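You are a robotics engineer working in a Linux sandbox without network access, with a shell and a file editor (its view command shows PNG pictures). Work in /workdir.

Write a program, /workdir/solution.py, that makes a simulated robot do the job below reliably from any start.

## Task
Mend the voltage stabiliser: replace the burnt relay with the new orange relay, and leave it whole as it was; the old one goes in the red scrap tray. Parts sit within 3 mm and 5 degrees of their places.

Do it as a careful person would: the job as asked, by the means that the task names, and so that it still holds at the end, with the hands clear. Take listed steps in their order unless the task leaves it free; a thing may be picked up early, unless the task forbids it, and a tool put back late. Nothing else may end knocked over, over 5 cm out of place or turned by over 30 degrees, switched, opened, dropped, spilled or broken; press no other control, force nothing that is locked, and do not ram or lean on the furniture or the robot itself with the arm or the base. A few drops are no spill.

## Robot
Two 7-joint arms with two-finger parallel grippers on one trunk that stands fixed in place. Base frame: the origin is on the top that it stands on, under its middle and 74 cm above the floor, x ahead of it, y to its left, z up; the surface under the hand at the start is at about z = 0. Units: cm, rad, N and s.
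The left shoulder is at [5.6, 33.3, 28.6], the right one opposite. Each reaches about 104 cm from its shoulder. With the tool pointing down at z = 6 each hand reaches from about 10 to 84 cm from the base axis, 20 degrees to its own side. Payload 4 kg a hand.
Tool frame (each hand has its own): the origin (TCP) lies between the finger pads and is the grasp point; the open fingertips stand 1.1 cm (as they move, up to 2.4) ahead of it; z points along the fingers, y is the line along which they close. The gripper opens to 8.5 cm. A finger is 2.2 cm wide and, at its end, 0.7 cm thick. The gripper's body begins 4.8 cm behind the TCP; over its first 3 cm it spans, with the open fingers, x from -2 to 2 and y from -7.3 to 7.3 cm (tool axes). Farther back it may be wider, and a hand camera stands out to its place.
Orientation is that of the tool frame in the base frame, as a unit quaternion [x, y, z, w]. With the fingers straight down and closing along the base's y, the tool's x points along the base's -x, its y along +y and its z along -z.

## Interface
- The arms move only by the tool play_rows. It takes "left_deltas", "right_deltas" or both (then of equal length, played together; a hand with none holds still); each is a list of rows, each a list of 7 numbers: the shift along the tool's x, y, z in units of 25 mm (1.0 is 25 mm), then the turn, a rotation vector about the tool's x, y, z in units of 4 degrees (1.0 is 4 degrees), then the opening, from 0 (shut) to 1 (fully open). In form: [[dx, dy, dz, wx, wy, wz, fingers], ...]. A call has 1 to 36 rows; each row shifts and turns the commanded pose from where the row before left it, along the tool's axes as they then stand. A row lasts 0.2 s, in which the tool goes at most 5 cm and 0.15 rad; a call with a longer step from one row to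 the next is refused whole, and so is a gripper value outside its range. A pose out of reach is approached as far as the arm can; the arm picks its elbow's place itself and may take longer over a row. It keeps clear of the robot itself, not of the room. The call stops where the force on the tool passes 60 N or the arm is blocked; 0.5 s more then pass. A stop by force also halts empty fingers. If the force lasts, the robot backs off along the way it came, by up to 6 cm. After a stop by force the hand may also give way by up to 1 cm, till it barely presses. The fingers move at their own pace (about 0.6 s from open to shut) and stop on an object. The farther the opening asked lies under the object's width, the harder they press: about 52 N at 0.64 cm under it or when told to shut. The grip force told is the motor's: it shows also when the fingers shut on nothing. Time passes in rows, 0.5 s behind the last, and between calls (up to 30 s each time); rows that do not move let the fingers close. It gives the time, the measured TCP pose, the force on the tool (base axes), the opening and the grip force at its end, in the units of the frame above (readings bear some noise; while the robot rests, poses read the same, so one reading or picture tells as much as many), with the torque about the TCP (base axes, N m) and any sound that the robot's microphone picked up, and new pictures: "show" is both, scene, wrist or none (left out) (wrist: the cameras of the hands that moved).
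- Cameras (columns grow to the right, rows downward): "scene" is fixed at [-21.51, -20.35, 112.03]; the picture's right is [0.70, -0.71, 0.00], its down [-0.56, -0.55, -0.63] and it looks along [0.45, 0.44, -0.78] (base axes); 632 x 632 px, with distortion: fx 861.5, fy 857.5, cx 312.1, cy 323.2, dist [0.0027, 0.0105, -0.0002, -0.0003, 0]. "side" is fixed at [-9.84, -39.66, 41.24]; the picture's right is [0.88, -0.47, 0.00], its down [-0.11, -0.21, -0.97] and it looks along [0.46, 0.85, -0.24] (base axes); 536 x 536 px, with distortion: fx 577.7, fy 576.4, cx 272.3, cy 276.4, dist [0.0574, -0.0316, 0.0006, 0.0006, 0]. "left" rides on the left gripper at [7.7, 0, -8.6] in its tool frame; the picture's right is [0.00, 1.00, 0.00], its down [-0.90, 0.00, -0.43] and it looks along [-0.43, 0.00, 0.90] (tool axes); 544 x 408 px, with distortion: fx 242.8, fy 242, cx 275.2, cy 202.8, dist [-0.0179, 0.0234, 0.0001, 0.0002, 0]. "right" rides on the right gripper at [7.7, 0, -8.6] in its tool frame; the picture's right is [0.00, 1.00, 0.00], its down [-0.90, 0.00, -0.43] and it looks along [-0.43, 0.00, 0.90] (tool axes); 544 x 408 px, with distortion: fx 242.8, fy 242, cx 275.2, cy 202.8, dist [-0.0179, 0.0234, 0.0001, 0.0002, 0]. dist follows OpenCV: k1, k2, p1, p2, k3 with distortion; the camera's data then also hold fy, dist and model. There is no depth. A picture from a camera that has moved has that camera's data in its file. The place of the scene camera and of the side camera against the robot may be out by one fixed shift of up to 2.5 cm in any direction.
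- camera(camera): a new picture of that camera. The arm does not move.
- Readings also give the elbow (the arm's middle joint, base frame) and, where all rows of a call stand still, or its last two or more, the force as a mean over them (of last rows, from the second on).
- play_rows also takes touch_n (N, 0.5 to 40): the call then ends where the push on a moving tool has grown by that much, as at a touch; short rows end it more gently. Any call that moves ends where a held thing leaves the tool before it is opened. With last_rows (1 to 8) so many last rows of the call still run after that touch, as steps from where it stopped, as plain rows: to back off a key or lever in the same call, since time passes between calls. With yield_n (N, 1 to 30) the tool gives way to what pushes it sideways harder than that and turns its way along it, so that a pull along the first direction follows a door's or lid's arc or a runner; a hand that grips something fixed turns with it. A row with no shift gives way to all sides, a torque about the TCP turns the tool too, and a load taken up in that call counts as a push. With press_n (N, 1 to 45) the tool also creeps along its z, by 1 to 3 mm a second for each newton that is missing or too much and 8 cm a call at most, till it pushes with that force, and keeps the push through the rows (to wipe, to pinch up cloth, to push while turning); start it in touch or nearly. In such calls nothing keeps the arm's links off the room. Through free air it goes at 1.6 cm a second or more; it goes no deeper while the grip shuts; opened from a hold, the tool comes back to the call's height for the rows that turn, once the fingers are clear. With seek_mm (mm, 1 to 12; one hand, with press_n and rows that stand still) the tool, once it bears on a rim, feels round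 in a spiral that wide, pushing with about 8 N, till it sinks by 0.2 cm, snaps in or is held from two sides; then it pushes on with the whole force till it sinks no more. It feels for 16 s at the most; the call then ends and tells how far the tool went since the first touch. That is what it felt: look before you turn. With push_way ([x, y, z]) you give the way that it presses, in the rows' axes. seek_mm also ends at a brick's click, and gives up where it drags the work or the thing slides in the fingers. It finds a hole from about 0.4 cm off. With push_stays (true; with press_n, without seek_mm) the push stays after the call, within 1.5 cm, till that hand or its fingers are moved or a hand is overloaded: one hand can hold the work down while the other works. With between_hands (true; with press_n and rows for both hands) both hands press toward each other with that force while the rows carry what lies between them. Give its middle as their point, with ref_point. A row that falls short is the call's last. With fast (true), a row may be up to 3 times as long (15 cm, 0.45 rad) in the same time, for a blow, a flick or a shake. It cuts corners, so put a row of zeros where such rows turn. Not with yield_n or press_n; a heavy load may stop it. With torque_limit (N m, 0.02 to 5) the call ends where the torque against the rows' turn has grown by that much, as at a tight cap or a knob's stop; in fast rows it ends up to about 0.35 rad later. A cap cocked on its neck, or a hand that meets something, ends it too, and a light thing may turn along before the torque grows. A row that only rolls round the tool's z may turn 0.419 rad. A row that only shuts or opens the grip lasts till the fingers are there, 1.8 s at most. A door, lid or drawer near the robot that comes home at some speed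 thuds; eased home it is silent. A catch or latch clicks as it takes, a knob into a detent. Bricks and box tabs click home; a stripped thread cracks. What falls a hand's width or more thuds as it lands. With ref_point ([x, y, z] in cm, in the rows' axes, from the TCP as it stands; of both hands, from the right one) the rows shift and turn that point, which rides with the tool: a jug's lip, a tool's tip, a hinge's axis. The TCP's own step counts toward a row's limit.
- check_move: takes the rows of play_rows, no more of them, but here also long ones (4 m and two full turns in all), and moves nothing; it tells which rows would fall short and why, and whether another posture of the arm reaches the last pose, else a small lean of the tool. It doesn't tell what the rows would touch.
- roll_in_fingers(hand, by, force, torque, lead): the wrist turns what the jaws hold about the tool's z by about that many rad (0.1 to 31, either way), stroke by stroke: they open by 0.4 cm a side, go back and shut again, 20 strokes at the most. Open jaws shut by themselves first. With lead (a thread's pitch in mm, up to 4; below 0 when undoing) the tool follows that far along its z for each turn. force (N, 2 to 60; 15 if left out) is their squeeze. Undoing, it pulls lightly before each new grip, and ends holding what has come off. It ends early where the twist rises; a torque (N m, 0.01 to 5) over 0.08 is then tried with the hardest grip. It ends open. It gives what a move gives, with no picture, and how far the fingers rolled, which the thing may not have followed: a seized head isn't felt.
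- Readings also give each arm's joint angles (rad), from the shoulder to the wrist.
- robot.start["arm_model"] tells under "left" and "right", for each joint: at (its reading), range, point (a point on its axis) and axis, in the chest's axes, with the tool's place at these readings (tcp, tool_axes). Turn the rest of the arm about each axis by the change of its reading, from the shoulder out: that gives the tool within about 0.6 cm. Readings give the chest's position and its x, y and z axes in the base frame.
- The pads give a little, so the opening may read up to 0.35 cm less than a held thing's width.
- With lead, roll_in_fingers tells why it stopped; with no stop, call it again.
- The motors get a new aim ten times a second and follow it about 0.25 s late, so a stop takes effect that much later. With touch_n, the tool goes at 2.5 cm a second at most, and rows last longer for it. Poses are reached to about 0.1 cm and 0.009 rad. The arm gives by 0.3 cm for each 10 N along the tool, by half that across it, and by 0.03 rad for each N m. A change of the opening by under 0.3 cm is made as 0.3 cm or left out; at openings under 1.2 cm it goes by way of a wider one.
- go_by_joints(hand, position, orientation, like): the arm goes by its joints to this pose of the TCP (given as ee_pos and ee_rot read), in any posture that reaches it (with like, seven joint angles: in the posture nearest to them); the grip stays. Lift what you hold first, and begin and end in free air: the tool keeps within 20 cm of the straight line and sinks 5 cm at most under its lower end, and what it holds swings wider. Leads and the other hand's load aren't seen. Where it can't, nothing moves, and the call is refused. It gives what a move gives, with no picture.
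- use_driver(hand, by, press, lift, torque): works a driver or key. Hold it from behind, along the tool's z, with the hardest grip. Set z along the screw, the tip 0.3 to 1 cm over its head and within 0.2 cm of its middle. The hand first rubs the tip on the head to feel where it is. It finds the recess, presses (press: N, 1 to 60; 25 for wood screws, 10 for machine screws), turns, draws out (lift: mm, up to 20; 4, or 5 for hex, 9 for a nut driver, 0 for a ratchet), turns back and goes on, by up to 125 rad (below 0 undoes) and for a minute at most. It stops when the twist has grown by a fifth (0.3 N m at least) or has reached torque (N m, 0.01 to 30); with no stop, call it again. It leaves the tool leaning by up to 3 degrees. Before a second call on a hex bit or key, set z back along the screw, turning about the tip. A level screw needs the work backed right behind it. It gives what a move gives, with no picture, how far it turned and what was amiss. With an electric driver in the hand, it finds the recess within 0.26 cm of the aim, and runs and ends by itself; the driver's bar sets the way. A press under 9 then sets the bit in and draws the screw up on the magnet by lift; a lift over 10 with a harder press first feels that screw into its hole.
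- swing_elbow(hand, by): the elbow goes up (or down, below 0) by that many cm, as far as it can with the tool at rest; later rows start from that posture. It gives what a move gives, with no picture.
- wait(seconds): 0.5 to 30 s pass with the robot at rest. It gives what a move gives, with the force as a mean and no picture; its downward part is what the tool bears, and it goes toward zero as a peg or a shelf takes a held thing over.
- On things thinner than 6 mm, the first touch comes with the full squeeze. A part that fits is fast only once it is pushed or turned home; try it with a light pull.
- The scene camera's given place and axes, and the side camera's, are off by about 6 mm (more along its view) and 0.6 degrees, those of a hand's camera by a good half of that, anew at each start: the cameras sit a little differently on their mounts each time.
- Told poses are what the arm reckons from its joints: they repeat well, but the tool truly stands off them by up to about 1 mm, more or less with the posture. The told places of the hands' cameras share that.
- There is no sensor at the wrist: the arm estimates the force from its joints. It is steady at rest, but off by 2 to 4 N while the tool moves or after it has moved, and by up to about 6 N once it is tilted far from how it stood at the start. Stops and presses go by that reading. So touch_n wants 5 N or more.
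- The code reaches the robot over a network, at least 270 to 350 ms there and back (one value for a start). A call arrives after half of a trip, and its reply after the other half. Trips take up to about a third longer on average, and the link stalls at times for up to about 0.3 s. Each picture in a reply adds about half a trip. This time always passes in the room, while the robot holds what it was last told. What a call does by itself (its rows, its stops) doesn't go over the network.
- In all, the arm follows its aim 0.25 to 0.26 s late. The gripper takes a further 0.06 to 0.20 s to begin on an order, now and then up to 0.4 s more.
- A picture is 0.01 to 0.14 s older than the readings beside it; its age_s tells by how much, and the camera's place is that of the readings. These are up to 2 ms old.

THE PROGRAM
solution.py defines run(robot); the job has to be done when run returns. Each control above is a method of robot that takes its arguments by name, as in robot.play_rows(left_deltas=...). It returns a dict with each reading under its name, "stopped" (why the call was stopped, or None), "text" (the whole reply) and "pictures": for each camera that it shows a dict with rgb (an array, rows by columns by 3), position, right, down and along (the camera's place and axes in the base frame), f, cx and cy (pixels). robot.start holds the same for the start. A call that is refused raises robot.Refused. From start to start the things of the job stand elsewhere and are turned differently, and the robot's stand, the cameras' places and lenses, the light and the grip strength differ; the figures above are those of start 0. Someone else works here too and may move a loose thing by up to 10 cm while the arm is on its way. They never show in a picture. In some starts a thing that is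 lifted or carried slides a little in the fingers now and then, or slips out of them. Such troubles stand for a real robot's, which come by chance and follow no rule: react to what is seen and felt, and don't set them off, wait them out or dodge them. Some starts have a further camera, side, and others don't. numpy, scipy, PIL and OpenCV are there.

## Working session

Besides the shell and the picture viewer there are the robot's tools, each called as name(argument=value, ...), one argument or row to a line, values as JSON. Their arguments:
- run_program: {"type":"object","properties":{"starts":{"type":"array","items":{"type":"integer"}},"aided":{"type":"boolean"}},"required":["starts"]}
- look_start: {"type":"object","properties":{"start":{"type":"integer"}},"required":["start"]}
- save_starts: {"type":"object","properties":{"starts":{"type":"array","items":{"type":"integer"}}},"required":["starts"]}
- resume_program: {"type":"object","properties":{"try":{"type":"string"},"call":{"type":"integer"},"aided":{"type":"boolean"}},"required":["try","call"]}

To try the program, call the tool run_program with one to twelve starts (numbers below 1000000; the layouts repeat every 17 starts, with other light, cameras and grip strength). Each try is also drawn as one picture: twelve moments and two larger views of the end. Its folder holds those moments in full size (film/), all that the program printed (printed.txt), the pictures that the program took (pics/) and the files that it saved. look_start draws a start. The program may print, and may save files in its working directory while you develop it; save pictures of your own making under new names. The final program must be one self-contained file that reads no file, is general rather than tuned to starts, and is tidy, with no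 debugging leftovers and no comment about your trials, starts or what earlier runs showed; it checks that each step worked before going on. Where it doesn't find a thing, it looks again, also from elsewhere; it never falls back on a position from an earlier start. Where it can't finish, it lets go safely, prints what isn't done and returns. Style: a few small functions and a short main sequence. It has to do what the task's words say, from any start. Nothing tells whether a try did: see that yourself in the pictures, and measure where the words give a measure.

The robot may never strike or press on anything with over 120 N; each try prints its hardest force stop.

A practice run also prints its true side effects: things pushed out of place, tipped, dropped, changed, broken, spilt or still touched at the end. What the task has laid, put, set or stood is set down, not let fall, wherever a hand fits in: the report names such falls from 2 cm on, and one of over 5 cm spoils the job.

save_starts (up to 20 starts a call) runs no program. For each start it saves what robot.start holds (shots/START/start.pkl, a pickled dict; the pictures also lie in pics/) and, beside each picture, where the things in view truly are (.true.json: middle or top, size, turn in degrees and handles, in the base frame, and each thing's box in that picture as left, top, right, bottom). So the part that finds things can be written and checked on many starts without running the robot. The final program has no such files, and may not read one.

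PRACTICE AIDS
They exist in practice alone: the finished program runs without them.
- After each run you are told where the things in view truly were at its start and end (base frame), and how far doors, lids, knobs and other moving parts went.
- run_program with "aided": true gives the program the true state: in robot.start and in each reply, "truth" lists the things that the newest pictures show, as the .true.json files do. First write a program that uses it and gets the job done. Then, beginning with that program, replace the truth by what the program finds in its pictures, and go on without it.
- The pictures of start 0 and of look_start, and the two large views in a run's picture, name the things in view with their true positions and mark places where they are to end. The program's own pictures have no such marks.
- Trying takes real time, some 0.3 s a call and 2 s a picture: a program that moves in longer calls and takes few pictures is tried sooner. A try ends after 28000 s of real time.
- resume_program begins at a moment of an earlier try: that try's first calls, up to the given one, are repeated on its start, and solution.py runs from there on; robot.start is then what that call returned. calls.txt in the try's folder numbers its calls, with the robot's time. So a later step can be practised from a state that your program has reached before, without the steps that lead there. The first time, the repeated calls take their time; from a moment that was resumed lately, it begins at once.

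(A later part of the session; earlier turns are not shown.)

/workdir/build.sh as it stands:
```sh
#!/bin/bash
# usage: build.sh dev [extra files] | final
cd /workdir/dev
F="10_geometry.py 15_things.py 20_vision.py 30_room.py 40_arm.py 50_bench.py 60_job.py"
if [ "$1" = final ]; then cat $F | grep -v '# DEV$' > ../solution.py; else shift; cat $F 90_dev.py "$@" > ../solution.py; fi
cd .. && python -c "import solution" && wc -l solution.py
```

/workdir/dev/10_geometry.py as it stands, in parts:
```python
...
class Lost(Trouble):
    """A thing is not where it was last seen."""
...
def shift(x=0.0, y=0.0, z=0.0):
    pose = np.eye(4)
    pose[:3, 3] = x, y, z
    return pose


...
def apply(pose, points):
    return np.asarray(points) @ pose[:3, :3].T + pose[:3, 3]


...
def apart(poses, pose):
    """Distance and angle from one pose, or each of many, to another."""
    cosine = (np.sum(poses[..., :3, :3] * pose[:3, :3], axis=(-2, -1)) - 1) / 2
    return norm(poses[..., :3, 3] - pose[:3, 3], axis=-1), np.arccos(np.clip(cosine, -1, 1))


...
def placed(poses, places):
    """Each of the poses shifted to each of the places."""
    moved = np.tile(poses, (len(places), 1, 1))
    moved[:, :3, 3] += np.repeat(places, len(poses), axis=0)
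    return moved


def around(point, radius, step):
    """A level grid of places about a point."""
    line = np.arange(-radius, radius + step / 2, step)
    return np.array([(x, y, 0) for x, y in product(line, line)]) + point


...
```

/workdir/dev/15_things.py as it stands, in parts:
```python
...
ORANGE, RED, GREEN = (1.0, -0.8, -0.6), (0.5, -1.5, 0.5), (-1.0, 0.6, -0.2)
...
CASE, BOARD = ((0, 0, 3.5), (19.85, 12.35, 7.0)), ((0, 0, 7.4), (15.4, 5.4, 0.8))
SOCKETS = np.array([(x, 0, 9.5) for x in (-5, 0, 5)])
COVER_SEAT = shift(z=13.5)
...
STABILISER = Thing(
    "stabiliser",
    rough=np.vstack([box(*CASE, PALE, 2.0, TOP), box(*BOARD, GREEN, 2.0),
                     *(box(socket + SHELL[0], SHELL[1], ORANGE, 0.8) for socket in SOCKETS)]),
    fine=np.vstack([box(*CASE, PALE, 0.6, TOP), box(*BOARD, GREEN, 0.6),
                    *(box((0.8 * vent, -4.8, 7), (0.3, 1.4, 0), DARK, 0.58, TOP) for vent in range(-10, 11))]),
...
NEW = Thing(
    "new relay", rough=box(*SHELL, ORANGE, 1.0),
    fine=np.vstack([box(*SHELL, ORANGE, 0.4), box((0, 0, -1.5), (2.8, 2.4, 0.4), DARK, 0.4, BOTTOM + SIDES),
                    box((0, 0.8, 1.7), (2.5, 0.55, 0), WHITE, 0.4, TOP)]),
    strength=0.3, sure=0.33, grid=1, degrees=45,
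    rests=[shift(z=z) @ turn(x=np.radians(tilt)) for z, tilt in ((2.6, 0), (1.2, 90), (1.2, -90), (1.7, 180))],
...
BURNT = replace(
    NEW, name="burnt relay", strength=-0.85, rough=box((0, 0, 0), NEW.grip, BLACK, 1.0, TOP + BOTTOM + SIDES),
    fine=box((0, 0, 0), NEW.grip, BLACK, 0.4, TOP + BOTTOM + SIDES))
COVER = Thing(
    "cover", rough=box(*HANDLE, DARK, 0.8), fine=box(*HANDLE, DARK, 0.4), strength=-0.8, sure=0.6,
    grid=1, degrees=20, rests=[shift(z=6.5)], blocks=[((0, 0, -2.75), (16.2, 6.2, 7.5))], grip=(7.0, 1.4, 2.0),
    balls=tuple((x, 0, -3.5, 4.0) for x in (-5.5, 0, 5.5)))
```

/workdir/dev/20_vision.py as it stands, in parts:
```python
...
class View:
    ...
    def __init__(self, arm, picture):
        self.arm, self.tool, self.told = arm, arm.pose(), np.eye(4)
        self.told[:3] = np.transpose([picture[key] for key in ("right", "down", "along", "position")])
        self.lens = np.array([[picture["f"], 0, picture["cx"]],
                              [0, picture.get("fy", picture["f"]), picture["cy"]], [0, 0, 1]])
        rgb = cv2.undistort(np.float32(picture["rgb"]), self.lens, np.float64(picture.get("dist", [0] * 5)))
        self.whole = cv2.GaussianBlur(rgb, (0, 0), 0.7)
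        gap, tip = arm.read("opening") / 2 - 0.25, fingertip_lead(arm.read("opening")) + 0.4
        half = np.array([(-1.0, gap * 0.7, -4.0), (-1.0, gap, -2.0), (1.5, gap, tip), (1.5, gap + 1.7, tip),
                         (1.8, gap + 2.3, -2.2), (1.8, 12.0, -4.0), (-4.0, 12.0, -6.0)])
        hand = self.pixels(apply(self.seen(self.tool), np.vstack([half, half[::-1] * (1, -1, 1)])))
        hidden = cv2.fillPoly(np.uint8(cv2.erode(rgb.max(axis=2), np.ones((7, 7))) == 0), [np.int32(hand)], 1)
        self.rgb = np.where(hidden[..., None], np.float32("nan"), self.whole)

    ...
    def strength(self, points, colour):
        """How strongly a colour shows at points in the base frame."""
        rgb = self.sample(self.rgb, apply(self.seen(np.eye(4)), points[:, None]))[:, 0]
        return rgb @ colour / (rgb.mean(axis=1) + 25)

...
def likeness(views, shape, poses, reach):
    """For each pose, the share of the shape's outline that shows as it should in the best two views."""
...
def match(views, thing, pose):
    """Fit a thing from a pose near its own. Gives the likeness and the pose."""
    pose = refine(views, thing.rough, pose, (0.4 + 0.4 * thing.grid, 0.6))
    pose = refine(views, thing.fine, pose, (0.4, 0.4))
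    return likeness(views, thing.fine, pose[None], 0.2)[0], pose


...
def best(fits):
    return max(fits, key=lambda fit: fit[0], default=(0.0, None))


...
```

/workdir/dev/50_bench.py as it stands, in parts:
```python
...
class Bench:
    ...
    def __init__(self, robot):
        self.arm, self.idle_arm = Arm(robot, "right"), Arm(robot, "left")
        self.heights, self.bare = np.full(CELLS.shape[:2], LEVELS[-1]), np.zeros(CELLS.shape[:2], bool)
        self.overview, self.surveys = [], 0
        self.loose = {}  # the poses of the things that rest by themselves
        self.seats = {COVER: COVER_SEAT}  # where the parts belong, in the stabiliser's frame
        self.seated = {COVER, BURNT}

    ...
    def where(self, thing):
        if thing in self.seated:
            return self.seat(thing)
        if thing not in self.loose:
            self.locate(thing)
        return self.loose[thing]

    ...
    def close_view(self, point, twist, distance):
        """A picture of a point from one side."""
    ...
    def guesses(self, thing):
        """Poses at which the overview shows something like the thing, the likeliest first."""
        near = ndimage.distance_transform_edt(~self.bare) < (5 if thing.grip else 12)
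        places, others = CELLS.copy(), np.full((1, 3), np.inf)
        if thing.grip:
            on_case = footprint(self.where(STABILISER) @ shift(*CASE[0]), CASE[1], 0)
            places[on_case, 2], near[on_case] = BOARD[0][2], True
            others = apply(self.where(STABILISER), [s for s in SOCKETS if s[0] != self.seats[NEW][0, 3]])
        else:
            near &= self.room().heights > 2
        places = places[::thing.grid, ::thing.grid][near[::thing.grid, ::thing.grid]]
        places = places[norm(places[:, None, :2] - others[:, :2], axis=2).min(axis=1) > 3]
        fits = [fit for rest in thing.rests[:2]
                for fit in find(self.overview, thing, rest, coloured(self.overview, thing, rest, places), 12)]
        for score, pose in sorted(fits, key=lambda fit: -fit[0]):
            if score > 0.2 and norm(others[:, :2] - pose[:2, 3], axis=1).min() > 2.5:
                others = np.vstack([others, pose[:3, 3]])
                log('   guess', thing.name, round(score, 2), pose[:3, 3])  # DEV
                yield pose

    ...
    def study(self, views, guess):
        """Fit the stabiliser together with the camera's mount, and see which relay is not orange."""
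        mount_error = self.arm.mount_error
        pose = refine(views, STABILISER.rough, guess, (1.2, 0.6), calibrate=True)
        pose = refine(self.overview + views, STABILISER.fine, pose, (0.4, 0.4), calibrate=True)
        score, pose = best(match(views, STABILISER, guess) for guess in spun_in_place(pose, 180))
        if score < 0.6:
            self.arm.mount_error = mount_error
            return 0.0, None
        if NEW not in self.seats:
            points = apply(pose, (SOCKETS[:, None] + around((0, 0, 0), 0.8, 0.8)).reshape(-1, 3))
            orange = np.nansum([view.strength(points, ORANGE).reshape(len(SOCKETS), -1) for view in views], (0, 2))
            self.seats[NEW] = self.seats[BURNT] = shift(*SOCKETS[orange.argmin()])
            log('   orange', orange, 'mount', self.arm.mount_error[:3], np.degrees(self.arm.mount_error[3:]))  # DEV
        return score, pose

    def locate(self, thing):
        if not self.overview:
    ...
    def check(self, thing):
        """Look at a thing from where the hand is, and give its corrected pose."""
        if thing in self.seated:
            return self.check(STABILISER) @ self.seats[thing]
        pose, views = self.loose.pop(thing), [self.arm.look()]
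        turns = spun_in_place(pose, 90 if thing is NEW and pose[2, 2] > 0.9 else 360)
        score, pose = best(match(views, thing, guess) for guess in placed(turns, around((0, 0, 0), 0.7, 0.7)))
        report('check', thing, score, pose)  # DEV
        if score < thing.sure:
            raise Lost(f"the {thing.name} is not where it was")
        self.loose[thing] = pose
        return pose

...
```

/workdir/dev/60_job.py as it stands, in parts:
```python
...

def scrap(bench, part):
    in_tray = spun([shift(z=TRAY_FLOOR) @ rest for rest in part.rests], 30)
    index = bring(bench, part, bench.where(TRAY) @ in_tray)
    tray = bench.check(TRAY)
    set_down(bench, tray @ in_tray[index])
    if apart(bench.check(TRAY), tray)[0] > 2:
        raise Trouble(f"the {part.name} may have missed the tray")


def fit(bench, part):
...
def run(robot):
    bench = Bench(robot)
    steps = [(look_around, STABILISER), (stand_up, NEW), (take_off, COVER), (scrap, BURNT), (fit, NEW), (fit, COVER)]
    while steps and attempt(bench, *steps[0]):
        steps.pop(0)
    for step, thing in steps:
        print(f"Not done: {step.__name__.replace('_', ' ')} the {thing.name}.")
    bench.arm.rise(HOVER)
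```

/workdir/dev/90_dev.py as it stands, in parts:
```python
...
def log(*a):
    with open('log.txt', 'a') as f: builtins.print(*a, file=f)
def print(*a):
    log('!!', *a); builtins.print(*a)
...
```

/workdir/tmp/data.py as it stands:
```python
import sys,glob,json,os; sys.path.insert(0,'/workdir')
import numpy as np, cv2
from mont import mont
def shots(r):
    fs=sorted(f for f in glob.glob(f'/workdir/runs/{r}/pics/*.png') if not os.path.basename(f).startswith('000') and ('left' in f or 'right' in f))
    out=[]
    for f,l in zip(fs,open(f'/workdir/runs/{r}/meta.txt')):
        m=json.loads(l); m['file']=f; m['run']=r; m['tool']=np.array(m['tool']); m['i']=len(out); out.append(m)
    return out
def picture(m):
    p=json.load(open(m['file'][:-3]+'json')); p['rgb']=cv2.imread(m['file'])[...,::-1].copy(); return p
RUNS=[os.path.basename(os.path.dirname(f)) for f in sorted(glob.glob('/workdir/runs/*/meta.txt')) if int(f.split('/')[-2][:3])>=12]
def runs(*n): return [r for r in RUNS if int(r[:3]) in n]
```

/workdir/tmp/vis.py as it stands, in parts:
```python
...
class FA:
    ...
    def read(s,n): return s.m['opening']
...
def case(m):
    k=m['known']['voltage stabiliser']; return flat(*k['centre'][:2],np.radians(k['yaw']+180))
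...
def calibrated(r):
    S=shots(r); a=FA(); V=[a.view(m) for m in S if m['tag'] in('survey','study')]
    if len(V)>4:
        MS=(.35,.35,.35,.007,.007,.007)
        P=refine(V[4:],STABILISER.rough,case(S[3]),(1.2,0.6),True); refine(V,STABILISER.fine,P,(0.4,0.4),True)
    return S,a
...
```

View /workdir/tmp/m.png

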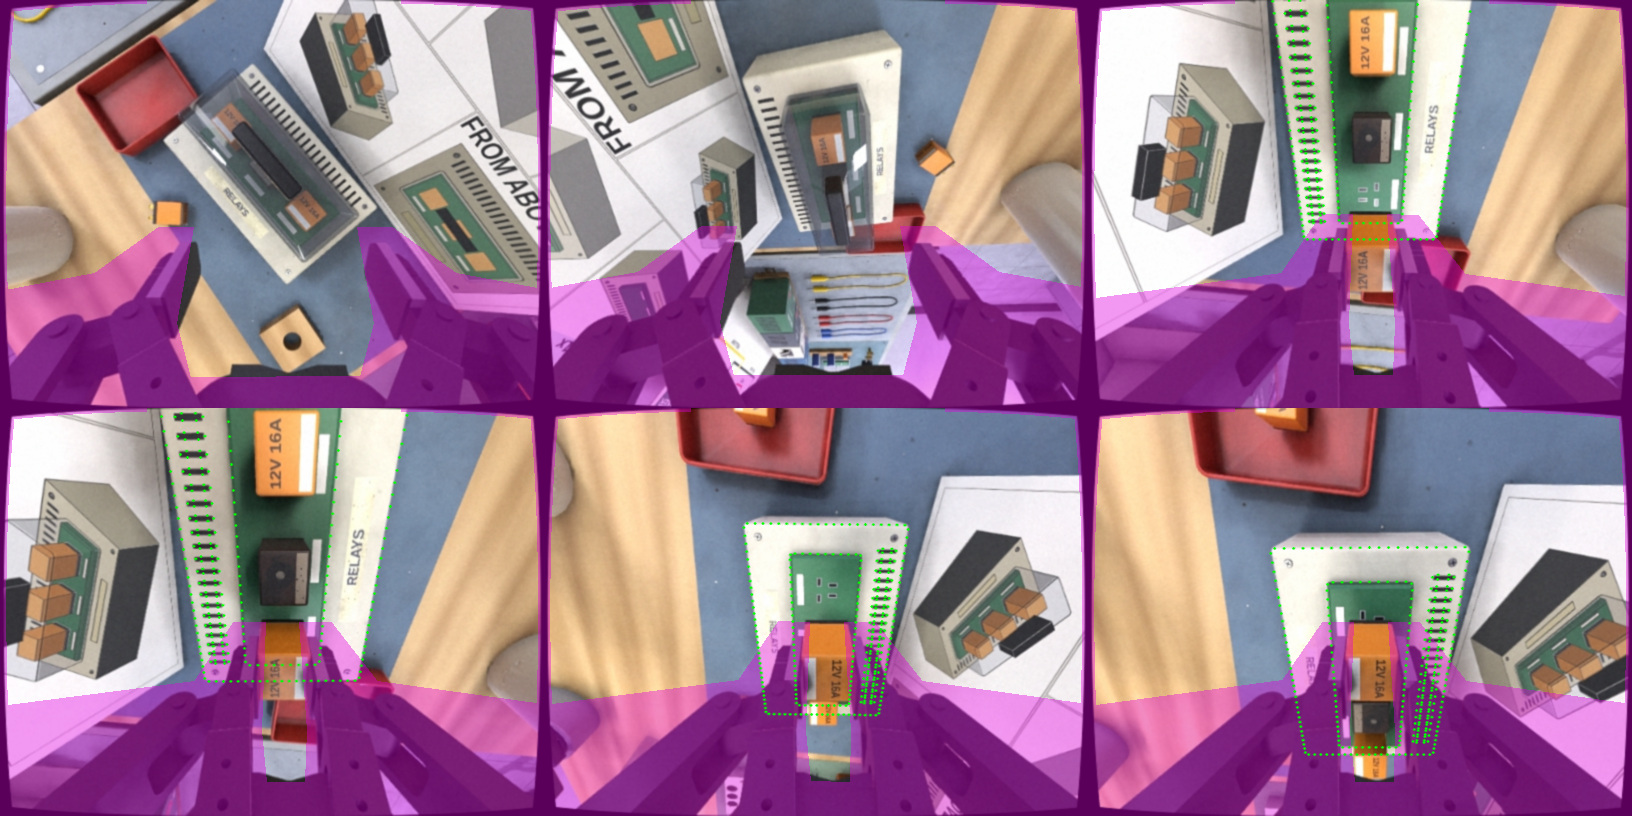

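```bash
cd /workdir && python - <<'EOF'
v=open('dev/20_vision.py').read()
v=v.replace('''        half = np.array([(-1.0, gap * 0.7, -4.0), (-1.0, gap, -2.0), (1.5, gap, tip), (1.5, gap + 1.7, tip),
                         (1.8, gap + 2.3, -2.2), (1.8, 12.0, -4.0), (-4.0, 12.0, -6.0)])''','''        half = np.array([(-1.0, gap * 0.7, -4.0), (-1.2, gap, -2.0), (-1.2, gap, tip), (1.5, gap, tip),
                         (1.5, gap + 1.7, tip), (1.8, gap + 2.3, -2.2), (1.8, 12.0, -4.0), (-4.0, 12.0, -6.0)])''')
open('dev/20_vision.py','w').write(v)
b=open('dev/50_bench.py').read()
b=b.replace('''        self.seats = {COVER: COVER_SEAT}  # where the parts belong, in the stabiliser's frame''','''        self.seats = {COVER: COVER_SEAT, NEW: shift(*SOCKETS.mean(axis=0))}  # in the stabiliser's frame''')
b=b.replace("[s for s in SOCKETS if s[0] != self.seats[NEW][0, 3]])","SOCKETS[(SOCKETS[:, 0] != self.seats[NEW][0, 3]) | (BURNT in self.seated)])")
a=b.index("        if NEW not in self.seats:"); e=b.index("        return score, pose\n\n    def locate")
b=b[:a]+"        log('   mount', self.arm.mount_error[:3], np.degrees(self.arm.mount_error[3:]))  # DEV\n"+b[e:]
b=b.replace("Fit the stabiliser together with the camera's mount, and see which relay is not orange.","Fit the stabiliser together with the camera's mount.")
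b=b.replace('''        score, pose = best(match(views, thing, guess) for guess in placed(turns, around((0, 0, 0), 0.7, 0.7)))
''','''        fits = [match(views, thing, guess) for guess in placed(turns, around((0, 0, 0), 0.7, 0.7))]
        score, pose = max(fits, key=lambda fit: fit[0] - 0.08 * apart(fit[1], pose)[0])
''')
open('dev/50_bench.py','w').write(b)
j=open('dev/60_job.py').read()
j=j.replace('''def scrap(bench, part):''','''def single_out(bench, part):
    """The burnt relay is the one whose top is not orange."""
    view = bench.close_view(apply(bench.where(STABILISER), BOARD[0]), 0.0, 22)
    tops = [apply(bench.where(STABILISER), around(socket + (0, -0.2, 1.7), 0.6, 0.3)) for socket in SOCKETS]
    orange = np.array([np.median(view.strength(points, ORANGE)) for points in tops])
    log('   orange', orange)  # DEV
    burnt = orange < (orange.min() + orange.max()) / 2 - 0.1
    if burnt.sum() != 1:
        bench.loose.pop(STABILISER)
        raise Lost(f"the {part.name} does not stand out")
    bench.seats[part] = bench.seats[NEW] = shift(*SOCKETS[burnt][0])


def scrap(bench, part):''')
j=j.replace('''(take_off, COVER), (scrap, BURNT), (fit, NEW), (fit, COVER)]''','''(take_off, COVER), (single_out, BURNT),
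             (scrap, BURNT), (fit, NEW), (fit, COVER)]''')
open('dev/60_job.py','w').write(j)
EOF
cd tmp; cat > t.py <<'EOF'
from vis import *
for r in RUNS:
    if int(r[:3])>16: continue
    S,a=calibrated(r)
    for m in S:
        if m['tag']=='pick burnt relay':
            v=a.view(m); C=match([v],STABILISER,case(m))[1]
            tops = [apply(C, around(socket + (0, -0.2, 1.7), 0.6, 0.3)) for socket in SOCKETS]
            print(r,np.array([np.nanmedian(v.strength(p, ORANGE)) for p in tops]),np.array([np.nanmedian(v.strength(p, (1,0,-1))) for p in tops]),likeness([v],NEW.fine,C@[shift(*s) for s in SOCKETS],0.4)); break
EOF
python t.py
```

```text
012_start0 [ 0.39 -0.33  0.27] [ 0.9  -0.06  0.7 ] [0.43 0.45 0.31]
012_start5 [ 0.23 -0.31  0.28] [ 0.65 -0.08  0.71] [0.68 0.26 0.39]
014_start17 [ 0.32 -0.35  0.16] [ 0.77 -0.08  0.56] [0.51 0.41 0.44]
014_start18 [ 0.33 -0.32  0.32] [ 0.82 -0.05  0.81] [0.66 0.43 0.54]
014_start19 [ 0.36 -0.32  0.25] [ 0.82 -0.11  0.64] [0.51 0.44 0.43]
014_start20 [ 0.39 -0.28  0.33] [0.85 0.01 0.77] [0.59 0.43 0.29]
014_start21 [ 0.36 -0.27  0.33] [ 0.79 -0.    0.74] [0.59 0.46 0.44]
014_start23 [ 0.42 -0.27  0.3 ] [ 0.86 -0.04  0.7 ] [0.59 0.46 0.24]
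014_start24 [ 0.42 -0.29  0.42] [ 0.88 -0.03  0.84] [0.62 0.43 0.48]
014_start25 [ 0.44 -0.22  0.38] [0.9  0.03 0.86] [0.43 0.31 0.64]
016_start30 [ 0.19 -0.36  0.09] [ 0.65 -0.06  0.49] [0.59 0.41 0.33]
```

```bash
cd /workdir && ./build.sh dev && cat > tmp/sum.py <<'EOF'
import sys,glob,re,numpy as np
np.set_printoptions(precision=2,suppress=True,linewidth=200)
E={}
for n in sys.argv[1:]:
  for d in sorted(glob.glob(f'/workdir/runs/{int(n):03d}_*')):
    L=open(d+'/log.txt').read().splitlines(); step=''; out=[]; g=[]
    for l in L:
        if l.startswith('=='): step=' '.join(l.split()[1:3])
        m=re.match(r'\s*(\w+) #(\d+) ([a-z ]+) (-?[\d.]+) (?:\[.*?\]|None)(?: err \[(.*?)\] yaw (\S+))?',l)
        if m:
            e=[float(x) for x in m[5].split()]+[(float(m[6])+90)%180-90] if m[5] else [0]*4
            E.setdefault((m[1],m[3]),[]).append([float(m[4]),np.hypot(*e[:2]),abs(e[2]),abs(e[3])])
            if m[1] in('held','check','inspect') and (max(np.abs(e[:3]))>0.28 or abs(e[3])>2.5): out.append(f'{m[1]}#{m[2]} {m[3]} {m[4]} {np.array(e)}')
        if l.startswith('!!') or 'NO SNAP' in l: out.append(f'[{step}] '+l.strip()[:110])
        if 'grip?' in l: g.append(round(float(l.split()[1])))
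    print(d.split('/')[-1],'grips',g,'sets',sum(' set ' in l for l in L),*['\n     '+o for o in out[:14]])
for k,e in sorted(E.items()): e=np.array(e); print(k,len(e),'like',np.sort(e[:,0])[:3],'med err',np.median(e[:,1:],axis=0))
EOF
```

```text
959 solution.py
```

run_program(
  starts=[36,37,38,39,21,25],
  aided=true,
)

```text
start 36: the program crashed; ended at 316 s after 133 calls; force stops 0; side effects: none; picture: runs/020_start36/film.png
truly, at the start (base frame, cm): voltage stabiliser middle [21.8, 20.2, 3.9], turned -96.0 degrees; orange relay middle [22.3, 25.2, 9.1], turned 84.0 degrees; orange relay middle [21.2, 15.3, 9.1], turned 84.0 degrees; orange relay middle [39.3, 32.8, 1.2], turned -31.0 degrees; clear cover middle [21.8, 20.2, 10.8], turned -96.0 degrees; burnt relay middle [21.8, 20.2, 9.1], turned 84.0 degrees; red scrap tray top [28.3, 40.0, 0.4], turned 90.0 degrees; leaflet middle [58.4, 20.2, 13.3], turned -98.0 degrees; orange pack cover middle [46.3, -15.5, 6.6], turned -90.0 degrees; yellow banana plug middle [40.7, 58.2, 0.6], turned 90.0 degrees; relay block middle [26.8, 4.0, 0.8], turned -90.0 degrees; red scrap tray middle [28.3, 40.0, 1.5], turned -90.0 degrees; yellow banana plug middle [40.7, 63.4, 0.6], turned 90.0 degrees; cell holder middle [36.3, -15.5, 0.9], turned -90.0 degrees; yellow banana lead middle [28.4, 60.8, 0.3]; black banana plug middle [40.7, 70.2, 0.6], turned 90.0 degrees
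truly, at the end (base frame, cm): voltage stabiliser middle [21.8, 20.2, 3.9], turned -96.0 degrees; orange relay middle [22.3, 25.2, 9.1], turned 84.0 degrees; orange relay middle [21.2, 15.3, 9.1], turned 84.0 degrees; orange relay middle [37.6, 30.2, 1.2], turned -24.0 degrees; clear cover middle [21.8, 20.2, 10.8], turned -96.0 degrees; burnt relay middle [21.8, 20.2, 9.1], turned 84.0 degrees; red scrap tray top [28.3, 40.0, 0.4], turned 90.0 degrees; red scrap tray middle [28.3, 40.0, 1.5], turned -90.0 degrees; leaflet middle [58.4, 20.2, 13.3], turned -98.0 degrees; yellow banana plug middle [40.7, 58.2, 0.6], turned 90.0 degrees; relay block middle [26.8, 4.0, 0.8], turned -90.0 degrees; yellow banana lead middle [28.4, 60.8, 0.3]; yellow banana plug middle [40.7, 63.4, 0.6], turned 90.0 degrees; teal cell middle [31.6, -45.8, 3.8], turned -60.0 degrees; teal cell middle [27.0, -45.8, 3.8], turned 160.0 degrees; teal cell middle [31.6, -50.0, 3.8], turned 80.0 degrees
the new relay.
Trouble: the fingers did not close on the new relay.
Traceback (most recent call last):
  File "solution.py", line 912, in run
    while steps and attempt(bench, *steps[0]):
                    ~~~~~~~^^^^^^^^^^^^^^^^^^
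  File "solution.py", line 959, in attempt
    return _attempt(bench, step, thing)
  File "solution.py", line 900, in attempt
    step(bench, thing)
    ~~~~^^^^^^^^^^^^^^
  File "solution.py", line 836, in stand_up
    if bench.arm.part is not part and bench.where(part)[2, 2] > 0.9:
                                      ~~~~~~~~~~~^^^^^^
  File "solution.py", line 597, in where
    self.locate(thing)
    ~~~~~~~~~~~^^^^^^^
  File "solution.py", line 691, in locate
    score, pose = self.inspect(thing, guess)
                  ~~~~~~~~~~~~^^^^^^^^^^^^^^
  File "solution.py", line 671, in inspect
    fits = [fit for rest in thing.rests for fit in find(views, thing, rest, places, 8)]
                                                   ~~~~^^^^^^^^^^^^^^^^^^^^^^^^^^^^^^^
  File "solution.py", line 310, in find
    fits.append(match(views, thing, poses[scores.argmax()]))
                ~~~~~^^^^^^^^^^^^^^^^^^^^^^^^^^^^^^^^^^^^^^
  File "solution.py", line 298, in match
    pose = refine(views, thing.rough, pose, (0.4 + 0.4 * thing.grid, 0.6))
  File "solution.py", line 290, in refine
    found = [view.edges(shape, unpack(change)[0], reach) for view in views]
             ~~~~~~~~~~^^^^^^^^^^^^^^^^^^^^^^^^^^^^^^^^^
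  File "solution.py", line 253, in edges
    strength, _, sample, points, across = self.profiles(shape, pose[None], offsets)
                                          ~~~~~~~~~~~~~^^^^^^^^^^^^^^^^^^^^^^^^^^^^
  File "solution.py", line 246, in profiles
    rgb = self.sample(self.rgb, points[:, None] + offsets[:, None] * across[:, None])
  File "solution.py", line 212, in sample
    return np.concatenate([cv2.remap(image, pixels[i:i + 30000], None, cv2.INTER_LINEAR,
           ~~~~~~~~~~~~~~^^^^^^^^^^^^^^^^^^^^^^^^^^^^^^^^^^^^^^^^^^^^^^^^^^^^^^^^^^^^^^^
ValueError: need at least one array to concatenate

start 37: the program ran to its end; ended at 361 s after 165 calls; force stops 1, the hardest at 60 N; side effects: none; picture: runs/020_start37/film.png
truly, at the start (base frame, cm): voltage stabiliser middle [19.4, 18.8, 3.9], turned -93.0 degrees; orange relay middle [19.7, 23.7, 9.1], turned 87.0 degrees; orange relay middle [19.2, 13.8, 9.1], turned 87.0 degrees; orange relay middle [26.3, -5.4, 1.2], turned 51.0 degrees; clear cover middle [19.4, 18.8, 10.8], turned -93.0 degrees; burnt relay middle [19.4, 18.8, 9.1], turned 87.0 degrees; red scrap tray top [23.3, 40.0, 0.4], turned 90.0 degrees; leaflet middle [51.2, 19.9, 13.3], turned -77.0 degrees; orange pack cover middle [41.3, -15.5, 6.6], turned -90.0 degrees; relay block middle [21.8, 4.0, 0.8], turned -90.0 degrees; cell holder middle [31.3, -15.5, 0.9], turned -90.0 degrees; yellow banana plug middle [35.7, 58.2, 0.6], turned 90.0 degrees; red scrap tray middle [23.3, 40.0, 1.5], turned -90.0 degrees; cell holder middle [21.8, -15.5, 0.9], turned -90.0 degrees; yellow banana plug middle [35.7, 63.4, 0.6], turned 90.0 degrees
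truly, at the end (base frame, cm): voltage stabiliser middle [19.4, 18.8, 3.9], turned -93.0 degrees; orange relay middle [19.7, 23.7, 9.1], turned 87.0 degrees; orange relay middle [19.2, 13.8, 9.1], turned 87.0 degrees; orange relay middle [36.2, 6.1, 2.2], turned -45.0 degrees; clear cover middle [20.6, 12.4, 11.3], turned -93.0 degrees; burnt relay middle [19.4, 18.8, 9.1], turned 87.0 degrees; red scrap tray top [23.3, 40.0, 0.4], turned 90.0 degrees; relay block middle [21.8, 4.0, 0.8], turned -90.0 degrees; red scrap tray middle [23.3, 40.0, 1.5], turned -90.0 degrees; leaflet middle [51.2, 19.9, 13.3], turned -77.0 degrees; teal cell middle [26.6, -45.8, 3.8], turned -60.0 degrees; teal cell middle [26.6, -50.0, 3.8], turned 80.0 degrees; teal cell middle [22.0, -45.8, 3.8], turned 160.0 degrees; teal cell middle [22.0, -50.0, 3.8], turned 90.0 degrees; teal cell middle [26.6, -54.2, 3.8], turned 10.0 degrees; fuse block middle [34.8, -38.7, 0.7], turned -90.0 degrees
Trouble: the cover has left the fingers.
Trouble: the left hand did not get to its place (stopped in row 3 (left hand): the force on the tool passed its limit at 60 N (the readings are from after the stop); the commanded pose is now the measured one).
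Trouble: the fingers met something on the way to the burnt relay.
Trouble: the fingers met something on the way to the burnt relay.
Trouble: the fingers met something on the way to the burnt relay.
Trouble: the fingers met something on the way to the burnt relay.
Trouble: the fingers met something on the way to the burnt relay.
Trouble: the fingers met something on the way to the burnt relay.
Not done: scrap the burnt relay.
Not done: fit the new relay.
Not done: fit the cover.

start 38: the program crashed; ended at 76 s after 27 calls; force stops 0; side effects: none; picture: runs/020_start38/film.png
truly, at the start (base frame, cm): voltage stabiliser middle [19.0, 20.6, 3.9], turned -94.0 degrees; orange relay middle [19.3, 25.6, 9.1], turned 86.0 degrees; orange relay middle [18.6, 15.7, 9.1], turned 86.0 degrees; orange relay middle [30.9, 13.6, 1.2], turned -143.0 degrees; clear cover middle [19.0, 20.6, 10.8], turned -94.0 degrees; burnt relay middle [19.0, 20.6, 9.1], turned 86.0 degrees; red scrap tray top [35.5, 25.5, 0.4], turned 59.0 degrees; orange pack cover middle [46.3, -15.5, 6.6], turned -90.0 degrees; relay block middle [26.8, 4.0, 0.8], turned -90.0 degrees; cell holder middle [36.3, -15.5, 0.9], turned -90.0 degrees; cell holder middle [26.8, -15.5, 0.9], turned -90.0 degrees; yellow banana plug middle [40.7, 58.2, 0.6], turned 90.0 degrees; leaflet middle [59.4, 23.1, 13.3], turned -80.0 degrees; yellow banana plug middle [40.7, 63.4, 0.6], turned 90.0 degrees; red scrap tray middle [35.5, 25.5, 1.5], turned -121.0 degrees; yellow banana lead middle [28.5, 60.8, 0.3]
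truly, at the end (base frame, cm): voltage stabiliser middle [19.0, 20.6, 3.9], turned -94.0 degrees; orange relay middle [19.3, 25.6, 9.1], turned 86.0 degrees; orange relay middle [18.6, 15.7, 9.1], turned 86.0 degrees; orange relay middle [30.9, 13.6, 1.2], turned -143.0 degrees; clear cover middle [19.0, 20.6, 10.8], turned -94.0 degrees; burnt relay middle [19.0, 20.6, 9.1], turned 86.0 degrees; red scrap tray top [35.5, 25.5, 0.4], turned 59.0 degrees; red scrap tray middle [35.5, 25.5, 1.5], turned -121.0 degrees; relay block middle [26.8, 4.0, 0.8], turned -90.0 degrees; leaflet middle [59.4, 23.1, 13.3], turned -80.0 degrees; cell holder middle [36.3, -15.5, 0.9], turned -90.0 degrees; cell holder middle [26.8, -15.5, 0.9], turned -90.0 degrees; teal cell middle [31.6, -45.8, 3.8], turned -60.0 degrees; teal cell middle [27.0, -45.8, 3.8], turned 160.0 degrees; teal cell middle [31.6, -50.0, 3.8], turned 80.0 degrees; orange pack cover middle [46.3, -15.5, 6.6], turned -90.0 degrees
Traceback (most recent call last):
  File "solution.py", line 912, in run
    while steps and attempt(bench, *steps[0]):
                    ~~~~~~~^^^^^^^^^^^^^^^^^^
  File "solution.py", line 959, in attempt
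    return _attempt(bench, step, thing)
  File "solution.py", line 900, in attempt
    step(bench, thing)
    ~~~~^^^^^^^^^^^^^^
  File "solution.py", line 831, in look_around
    bench.where(thing)
    ~~~~~~~~~~~^^^^^^^
  File "solution.py", line 597, in where
    self.locate(thing)
    ~~~~~~~~~~~^^^^^^^
  File "solution.py", line 691, in locate
    score, pose = self.inspect(thing, guess)
                  ~~~~~~~~~~~~^^^^^^^^^^^^^^
  File "solution.py", line 671, in inspect
    fits = [fit for rest in thing.rests for fit in find(views, thing, rest, places, 8)]
                                                   ~~~~^^^^^^^^^^^^^^^^^^^^^^^^^^^^^^^
  File "solution.py", line 310, in find
    fits.append(match(views, thing, poses[scores.argmax()]))
                ~~~~~^^^^^^^^^^^^^^^^^^^^^^^^^^^^^^^^^^^^^^
  File "solution.py", line 298, in match
    pose = refine(views, thing.rough, pose, (0.4 + 0.4 * thing.grid, 0.6))
  File "solution.py", line 290, in refine
    found = [view.edges(shape, unpack(change)[0], reach) for view in views]
             ~~~~~~~~~~^^^^^^^^^^^^^^^^^^^^^^^^^^^^^^^^^
  File "solution.py", line 253, in edges
    strength, _, sample, points, across = self.profiles(shape, pose[None], offsets)
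                                          ~~~~~~~~~~~~~^^^^^^^^^^^^^^^^^^^^^^^^^^^^
  File "solution.py", line 246, in profiles
    rgb = self.sample(self.rgb, points[:, None] + offsets[:, None] * across[:, None])
  File "solution.py", line 212, in sample
    return np.concatenate([cv2.remap(image, pixels[i:i + 30000], None, cv2.INTER_LINEAR,
           ~~~~~~~~~~~~~~^^^^^^^^^^^^^^^^^^^^^^^^^^^^^^^^^^^^^^^^^^^^^^^^^^^^^^^^^^^^^^^
ValueError: need at least one array to concatenate

start 39: the program crashed; ended at 79 s after 27 calls; force stops 0; side effects: none; picture: runs/020_start39/film.png
truly, at the start (base frame, cm): voltage stabiliser middle [20.6, 31.1, 3.9], turned -86.0 degrees; orange relay middle [20.2, 36.1, 9.1], turned 94.0 degrees; orange relay middle [20.9, 26.1, 9.1], turned 94.0 degrees; orange relay middle [16.2, 6.8, 1.2], turned -61.0 degrees; clear cover middle [20.6, 31.1, 10.8], turned -86.0 degrees; burnt relay middle [20.6, 31.1, 9.1], turned 94.0 degrees; red scrap tray top [28.3, 50.0, 0.4], turned 90.0 degrees; orange pack cover middle [46.3, -5.5, 6.6], turned -90.0 degrees; cell holder middle [36.3, -5.5, 0.9], turned -90.0 degrees; cell holder middle [26.8, -5.5, 0.9], turned -90.0 degrees; relay block middle [26.8, 14.0, 0.8], turned -90.0 degrees; yellow banana plug middle [40.7, 68.2, 0.6], turned 90.0 degrees; blue spacer middle [37.3, -17.5, 1.5], turned 90.0 degrees; black thumb nut middle [43.3, -17.5, 0.8], turned 90.0 degrees; yellow banana plug middle [40.7, 73.4, 0.6], turned 90.0 degrees; leaflet middle [54.5, 27.9, 13.3], turned -102.0 degrees
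truly, at the end (base frame, cm): voltage stabiliser middle [20.6, 31.1, 3.9], turned -86.0 degrees; orange relay middle [20.2, 36.1, 9.1], turned 94.0 degrees; orange relay middle [20.9, 26.1, 9.1], turned 94.0 degrees; orange relay middle [16.2, 6.8, 1.2], turned -61.0 degrees; clear cover middle [20.6, 31.1, 10.8], turned -86.0 degrees; burnt relay middle [20.6, 31.1, 9.1], turned 94.0 degrees; relay block middle [26.8, 14.0, 0.8], turned -90.0 degrees; cell holder middle [26.8, -5.5, 0.9], turned -90.0 degrees; cell holder middle [36.3, -5.5, 0.9], turned -90.0 degrees; orange pack cover middle [46.3, -5.5, 6.6], turned -90.0 degrees; blue spacer middle [37.3, -17.5, 1.5], turned 90.0 degrees; teal cell middle [31.6, -40.0, 3.8], turned 80.0 degrees; teal cell middle [31.6, -44.2, 3.8], turned 10.0 degrees; battery pack base middle [28.3, -22.5, 4.4], turned -90.0 degrees; teal cell middle [31.6, -35.8, 3.8], turned -60.0 degrees; teal cell middle [27.0, -40.0, 3.8], turned 90.0 degrees
Traceback (most recent call last):
  File "solution.py", line 912, in run
    while steps and attempt(bench, *steps[0]):
                    ~~~~~~~^^^^^^^^^^^^^^^^^^
  File "solution.py", line 959, in attempt
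    return _attempt(bench, step, thing)
  File "solution.py", line 900, in attempt
    step(bench, thing)
    ~~~~^^^^^^^^^^^^^^
  File "solution.py", line 831, in look_around
    bench.where(thing)
    ~~~~~~~~~~~^^^^^^^
  File "solution.py", line 597, in where
    self.locate(thing)
    ~~~~~~~~~~~^^^^^^^
  File "solution.py", line 691, in locate
    score, pose = self.inspect(thing, guess)
                  ~~~~~~~~~~~~^^^^^^^^^^^^^^
  File "solution.py", line 671, in inspect
    fits = [fit for rest in thing.rests for fit in find(views, thing, rest, places, 8)]
                                                   ~~~~^^^^^^^^^^^^^^^^^^^^^^^^^^^^^^^
  File "solution.py", line 310, in find
    fits.append(match(views, thing, poses[scores.argmax()]))
                ~~~~~^^^^^^^^^^^^^^^^^^^^^^^^^^^^^^^^^^^^^^
  File "solution.py", line 298, in match
    pose = refine(views, thing.rough, pose, (0.4 + 0.4 * thing.grid, 0.6))
  File "solution.py", line 290, in refine
    found = [view.edges(shape, unpack(change)[0], reach) for view in views]
             ~~~~~~~~~~^^^^^^^^^^^^^^^^^^^^^^^^^^^^^^^^^
  File "solution.py", line 253, in edges
    strength, _, sample, points, across = self.profiles(shape, pose[None], offsets)
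                                          ~~~~~~~~~~~~~^^^^^^^^^^^^^^^^^^^^^^^^^^^^
  File "solution.py", line 246, in profiles
    rgb = self.sample(self.rgb, points[:, None] + offsets[:, None] * across[:, None])
  File "solution.py", line 212, in sample
    return np.concatenate([cv2.remap(image, pixels[i:i + 30000], None, cv2.INTER_LINEAR,
           ~~~~~~~~~~~~~~^^^^^^^^^^^^^^^^^^^^^^^^^^^^^^^^^^^^^^^^^^^^^^^^^^^^^^^^^^^^^^^
ValueError: need at least one array to concatenate

start 21: the program crashed; ended at 77 s after 27 calls; force stops 0; side effects: none; picture: runs/020_start21/film.png
truly, at the start (base frame, cm): voltage stabiliser middle [19.0, 20.6, 3.9], turned -94.0 degrees; orange relay middle [19.3, 25.6, 9.1], turned 86.0 degrees; orange relay middle [18.6, 15.7, 9.1], turned 86.0 degrees; orange relay middle [30.9, 13.6, 1.2], turned -143.0 degrees; clear cover middle [19.0, 20.6, 10.8], turned -94.0 degrees; burnt relay middle [19.0, 20.6, 9.1], turned 86.0 degrees; red scrap tray top [35.5, 25.5, 0.4], turned 59.0 degrees; orange pack cover middle [46.3, -15.5, 6.6], turned -90.0 degrees; relay block middle [26.8, 4.0, 0.8], turned -90.0 degrees; leaflet middle [59.4, 23.2, 13.3], turned -80.0 degrees; cell holder middle [36.3, -15.5, 0.9], turned -90.0 degrees; yellow banana plug middle [40.7, 58.2, 0.6], turned 90.0 degrees; red scrap tray middle [35.5, 25.5, 1.5], turned -121.0 degrees; cell holder middle [26.8, -15.5, 0.9], turned -90.0 degrees; yellow banana plug middle [40.7, 63.4, 0.6], turned 90.0 degrees; yellow banana lead middle [28.4, 60.8, 0.3]
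truly, at the end (base frame, cm): voltage stabiliser middle [19.0, 20.6, 3.9], turned -94.0 degrees; orange relay middle [19.3, 25.6, 9.1], turned 86.0 degrees; orange relay middle [18.6, 15.7, 9.1], turned 86.0 degrees; orange relay middle [30.9, 13.6, 1.2], turned -143.0 degrees; clear cover middle [19.0, 20.6, 10.8], turned -94.0 degrees; burnt relay middle [19.0, 20.6, 9.1], turned 86.0 degrees; red scrap tray top [35.5, 25.5, 0.4], turned 59.0 degrees; red scrap tray middle [35.5, 25.5, 1.5], turned -121.0 degrees; relay block middle [26.8, 4.0, 0.8], turned -90.0 degrees; leaflet middle [59.4, 23.2, 13.3], turned -80.0 degrees; cell holder middle [36.3, -15.5, 0.9], turned -90.0 degrees; teal cell middle [31.6, -45.8, 3.8], turned -60.0 degrees; cell holder middle [26.8, -15.5, 0.9], turned -90.0 degrees; teal cell middle [27.0, -45.8, 3.8], turned 160.0 degrees; teal cell middle [31.6, -50.0, 3.8], turned 80.0 degrees; orange pack cover middle [46.3, -15.5, 6.6], turned -90.0 degrees
Traceback (most recent call last):
  File "solution.py", line 912, in run
    while steps and attempt(bench, *steps[0]):
                    ~~~~~~~^^^^^^^^^^^^^^^^^^
  File "solution.py", line 959, in attempt
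    return _attempt(bench, step, thing)
  File "solution.py", line 900, in attempt
    step(bench, thing)
    ~~~~^^^^^^^^^^^^^^
  File "solution.py", line 831, in look_around
    bench.where(thing)
    ~~~~~~~~~~~^^^^^^^
  File "solution.py", line 597, in where
    self.locate(thing)
    ~~~~~~~~~~~^^^^^^^
  File "solution.py", line 691, in locate
    score, pose = self.inspect(thing, guess)
                  ~~~~~~~~~~~~^^^^^^^^^^^^^^
  File "solution.py", line 671, in inspect
    fits = [fit for rest in thing.rests for fit in find(views, thing, rest, places, 8)]
                                                   ~~~~^^^^^^^^^^^^^^^^^^^^^^^^^^^^^^^
  File "solution.py", line 310, in find
    fits.append(match(views, thing, poses[scores.argmax()]))
                ~~~~~^^^^^^^^^^^^^^^^^^^^^^^^^^^^^^^^^^^^^^
  File "solution.py", line 298, in match
    pose = refine(views, thing.rough, pose, (0.4 + 0.4 * thing.grid, 0.6))
  File "solution.py", line 290, in refine
    found = [view.edges(shape, unpack(change)[0], reach) for view in views]
             ~~~~~~~~~~^^^^^^^^^^^^^^^^^^^^^^^^^^^^^^^^^
  File "solution.py", line 253, in edges
    strength, _, sample, points, across = self.profiles(shape, pose[None], offsets)
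                                          ~~~~~~~~~~~~~^^^^^^^^^^^^^^^^^^^^^^^^^^^^
  File "solution.py", line 246, in profiles
    rgb = self.sample(self.rgb, points[:, None] + offsets[:, None] * across[:, None])
  File "solution.py", line 212, in sample
    return np.concatenate([cv2.remap(image, pixels[i:i + 30000], None, cv2.INTER_LINEAR,
           ~~~~~~~~~~~~~~^^^^^^^^^^^^^^^^^^^^^^^^^^^^^^^^^^^^^^^^^^^^^^^^^^^^^^^^^^^^^^^
ValueError: need at least one array to concatenate

start 25: the program crashed; ended at 192 s after 76 calls; force stops 0; side effects: none; picture: runs/020_start25/film.png
truly, at the start (base frame, cm): voltage stabiliser middle [22.1, 35.3, 3.9], turned -96.0 degrees; orange relay middle [22.6, 40.3, 9.1], turned 84.0 degrees; orange relay middle [21.6, 30.3, 9.1], turned 84.0 degrees; orange relay middle [29.9, 21.2, 1.2], turned -10.0 degrees; clear cover middle [22.1, 35.3, 10.8], turned -96.0 degrees; burnt relay middle [22.1, 35.3, 9.1], turned 84.0 degrees; red scrap tray top [23.3, 55.0, 0.4], turned 90.0 degrees; orange pack cover middle [41.3, -0.5, 6.6], turned -90.0 degrees; cell holder middle [31.3, -0.5, 0.9], turned -90.0 degrees; leaflet middle [50.5, 36.0, 13.3], turned -81.0 degrees; yellow banana plug middle [35.7, 73.2, 0.6], turned 90.0 degrees; cell holder middle [21.8, -0.5, 0.9], turned -90.0 degrees; red scrap tray middle [23.3, 55.0, 1.5], turned -90.0 degrees; yellow banana plug middle [35.7, 78.4, 0.6], turned 90.0 degrees; blue spacer middle [32.3, -12.5, 1.5], turned 90.0 degrees; black thumb nut middle [38.3, -12.5, 0.8], turned 90.0 degrees
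truly, at the end (base frame, cm): voltage stabiliser middle [22.1, 35.3, 3.9], turned -96.0 degrees; orange relay middle [22.6, 40.3, 9.1], turned 84.0 degrees; orange relay middle [21.6, 30.3, 9.1], turned 84.0 degrees; orange relay middle [29.7, 20.1, 1.2], turned -8.0 degrees; clear cover middle [22.1, 35.3, 10.8], turned -96.0 degrees; burnt relay middle [22.1, 35.3, 9.1], turned 84.0 degrees; red scrap tray top [23.3, 55.0, 0.4], turned 90.0 degrees; relay block middle [21.8, 19.0, 0.8], turned -90.0 degrees; leaflet middle [50.5, 36.0, 13.3], turned -81.0 degrees; cell holder middle [31.3, -0.5, 0.9], turned -90.0 degrees; orange pack cover middle [41.3, -0.5, 6.6], turned -90.0 degrees; cell holder middle [21.8, -0.5, 0.9], turned -90.0 degrees; teal cell middle [26.6, -39.2, 3.8], turned 10.0 degrees; teal cell middle [26.6, -35.0, 3.8], turned 80.0 degrees; red scrap tray middle [23.3, 55.0, 1.5], turned -90.0 degrees; teal cell middle [26.6, -30.8, 3.8], turned -60.0 degrees
the new relay.
Trouble: the fingers did not close on the new relay.
Traceback (most recent call last):
  File "solution.py", line 912, in run
    while steps and attempt(bench, *steps[0]):
                    ~~~~~~~^^^^^^^^^^^^^^^^^^
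  File "solution.py", line 959, in attempt
    return _attempt(bench, step, thing)
  File "solution.py", line 900, in attempt
    step(bench, thing)
    ~~~~^^^^^^^^^^^^^^
  File "solution.py", line 836, in stand_up
    if bench.arm.part is not part and bench.where(part)[2, 2] > 0.9:
                                      ~~~~~~~~~~~^^^^^^
  File "solution.py", line 597, in where
    self.locate(thing)
    ~~~~~~~~~~~^^^^^^^
  File "solution.py", line 691, in locate
    score, pose = self.inspect(thing, guess)
                  ~~~~~~~~~~~~^^^^^^^^^^^^^^
  File "solution.py", line 671, in inspect
    fits = [fit for rest in thing.rests for fit in find(views, thing, rest, places, 8)]
                                                   ~~~~^^^^^^^^^^^^^^^^^^^^^^^^^^^^^^^
  File "solution.py", line 310, in find
    fits.append(match(views, thing, poses[scores.argmax()]))
                ~~~~~^^^^^^^^^^^^^^^^^^^^^^^^^^^^^^^^^^^^^^
  File "solution.py", line 298, in match
    pose = refine(views, thing.rough, pose, (0.4 + 0.4 * thing.grid, 0.6))
  File "solution.py", line 290, in refine
    found = [view.edges(shape, unpack(change)[0], reach) for view in views]
             ~~~~~~~~~~^^^^^^^^^^^^^^^^^^^^^^^^^^^^^^^^^
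  File "solution.py", line 253, in edges
    strength, _, sample, points, across = self.profiles(shape, pose[None], offsets)
                                          ~~~~~~~~~~~~~^^^^^^^^^^^^^^^^^^^^^^^^^^^^
  File "solution.py", line 246, in profiles
    rgb = self.sample(self.rgb, points[:, None] + offsets[:, None] * across[:, None])
  File "solution.py", line 212, in sample
    return np.concatenate([cv2.remap(image, pixels[i:i + 30000], None, cv2.INTER_LINEAR,
           ~~~~~~~~~~~~~~^^^^^^^^^^^^^^^^^^^^^^^^^^^^^^^^^^^^^^^^^^^^^^^^^^^^^^^^^^^^^^^
ValueError: need at least one array to concatenate
```

```bash
cd /workdir && python tmp/sum.py 20
```

```text
020_start21 grips [] sets 0
020_start25 grips [26, 28] sets 0 
     inspect#9 new relay 0.93 [  0.53  -0.65   0.   -89.4 ] 
     check#10 new relay 0.86 [  0.52  -0.64   0.   -89.7 ] 
     [stand_up new] !! Trouble: the fingers did not close on the new relay. 
     inspect#17 new relay 0.94 [  0.59  -0.64   0.   -89.9 ] 
     check#18 new relay 0.6 [  0.5   -0.61   0.   -89.4 ] 
     [stand_up new] !! Trouble: the fingers did not close on the new relay.
020_start36 grips [25, 25, 32, 40, 40] sets 0 
     inspect#9 new relay 0.92 [  0.29  -0.99   0.   -89.9 ] 
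     check#10 new relay 0.84 [ 0.45 -0.84  0.   89.3 ] 
     [stand_up new] !! Trouble: the fingers did not close on the new relay. 
     inspect#17 new relay 0.93 [ 0.04 -0.85  0.   89.8 ] 
     check#18 new relay 0.51 [ -0.09  -0.66   0.   -89.4 ] 
     [stand_up new] !! Trouble: the fingers did not close on the new relay. 
     inspect#25 new relay 0.94 [  0.05  -0.79   0.   -89.  ] 
     check#26 new relay 0.7 [ 0.04 -0.81  0.   89.8 ] 
     [stand_up new] !! Trouble: the new relay has moved. 
     check#28 new relay 0.86 [ 0.31 -0.81  0.   89.9 ] 
     [stand_up new] !! Trouble: the fingers did not close on the new relay. 
     inspect#35 new relay 0.95 [ 0.1  -0.76  0.   89.3 ] 
     check#36 new relay 0.47 [ -0.02  -0.64   0.   -89.1 ] 
     [stand_up new] !! Trouble: the fingers did not close on the new relay.
020_start37 grips [32, 6, 3, 14, 14, 14, 14, 14, 14] sets 2 
     inspect#9 new relay 0.92 [ 1.02 -0.81  0.   -0.3 ] 
     check#10 new relay 0.82 [ 1.06 -0.81  0.   -0.4 ] 
     check#12 new relay 0.75 [0.93 0.87 0.   0.  ] 
     check#13 new relay 0.81 [0.88 0.87 0.   0.4 ] 
     check#15 new relay 0.52 [-0.7  -0.82 -0.03 -1.7 ] 
     [take_off cover] !! Trouble: the cover has left the fingers. 
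     inspect#23 cover 0.41 [  1.52  19.64  -7.5  -87.  ] 
     inspect#25 cover 0.2 [-0.79 19.94 -7.5   2.8 ] 
     [take_off cover] !! Trouble: the left hand did not get to its place (stopped in row 3 (left hand): the force on the tool passed 
     inspect#31 cover 0.83 [20.81 17.59 -7.5   3.7 ] 
     [scrap burnt] !! Trouble: the fingers met something on the way to the burnt relay. 
     [scrap burnt] !! Trouble: the fingers met something on the way to the burnt relay. 
     [scrap burnt] !! Trouble: the fingers met something on the way to the burnt relay. 
     [scrap burnt] !! Trouble: the fingers met something on the way to the burnt relay.
020_start38 grips [] sets 0
020_start39 grips [] sets 0
('check', 'new relay') 11 like [0.47 0.51 0.52] med err [ 0.87  0.   89.3 ]
('check', 'stabiliser') 7 like [0.6  0.6  0.61] med err [0.09 0.   0.  ]
('confirm', 'new relay') 9 like [0.19 0.4  0.4 ] med err [ 0.62  0.   88.9 ]
('confirm', 'stabiliser') 1 like [0.46] med err [0.1 0.  0.1]
('inspect', 'cover') 3 like [0.2  0.41 0.83] med err [19.96  7.5   3.7 ]
('inspect', 'new relay') 7 like [0.92 0.92 0.93] med err [ 0.85  0.   89.4 ]
('inspect', 'scrap tray') 6 like [0.94 0.95 0.96] med err [0.13 0.   0.2 ]
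('inspect', 'stabiliser') 6 like [0.88 0.89 0.9 ] med err [0.05 0.   0.15]
```

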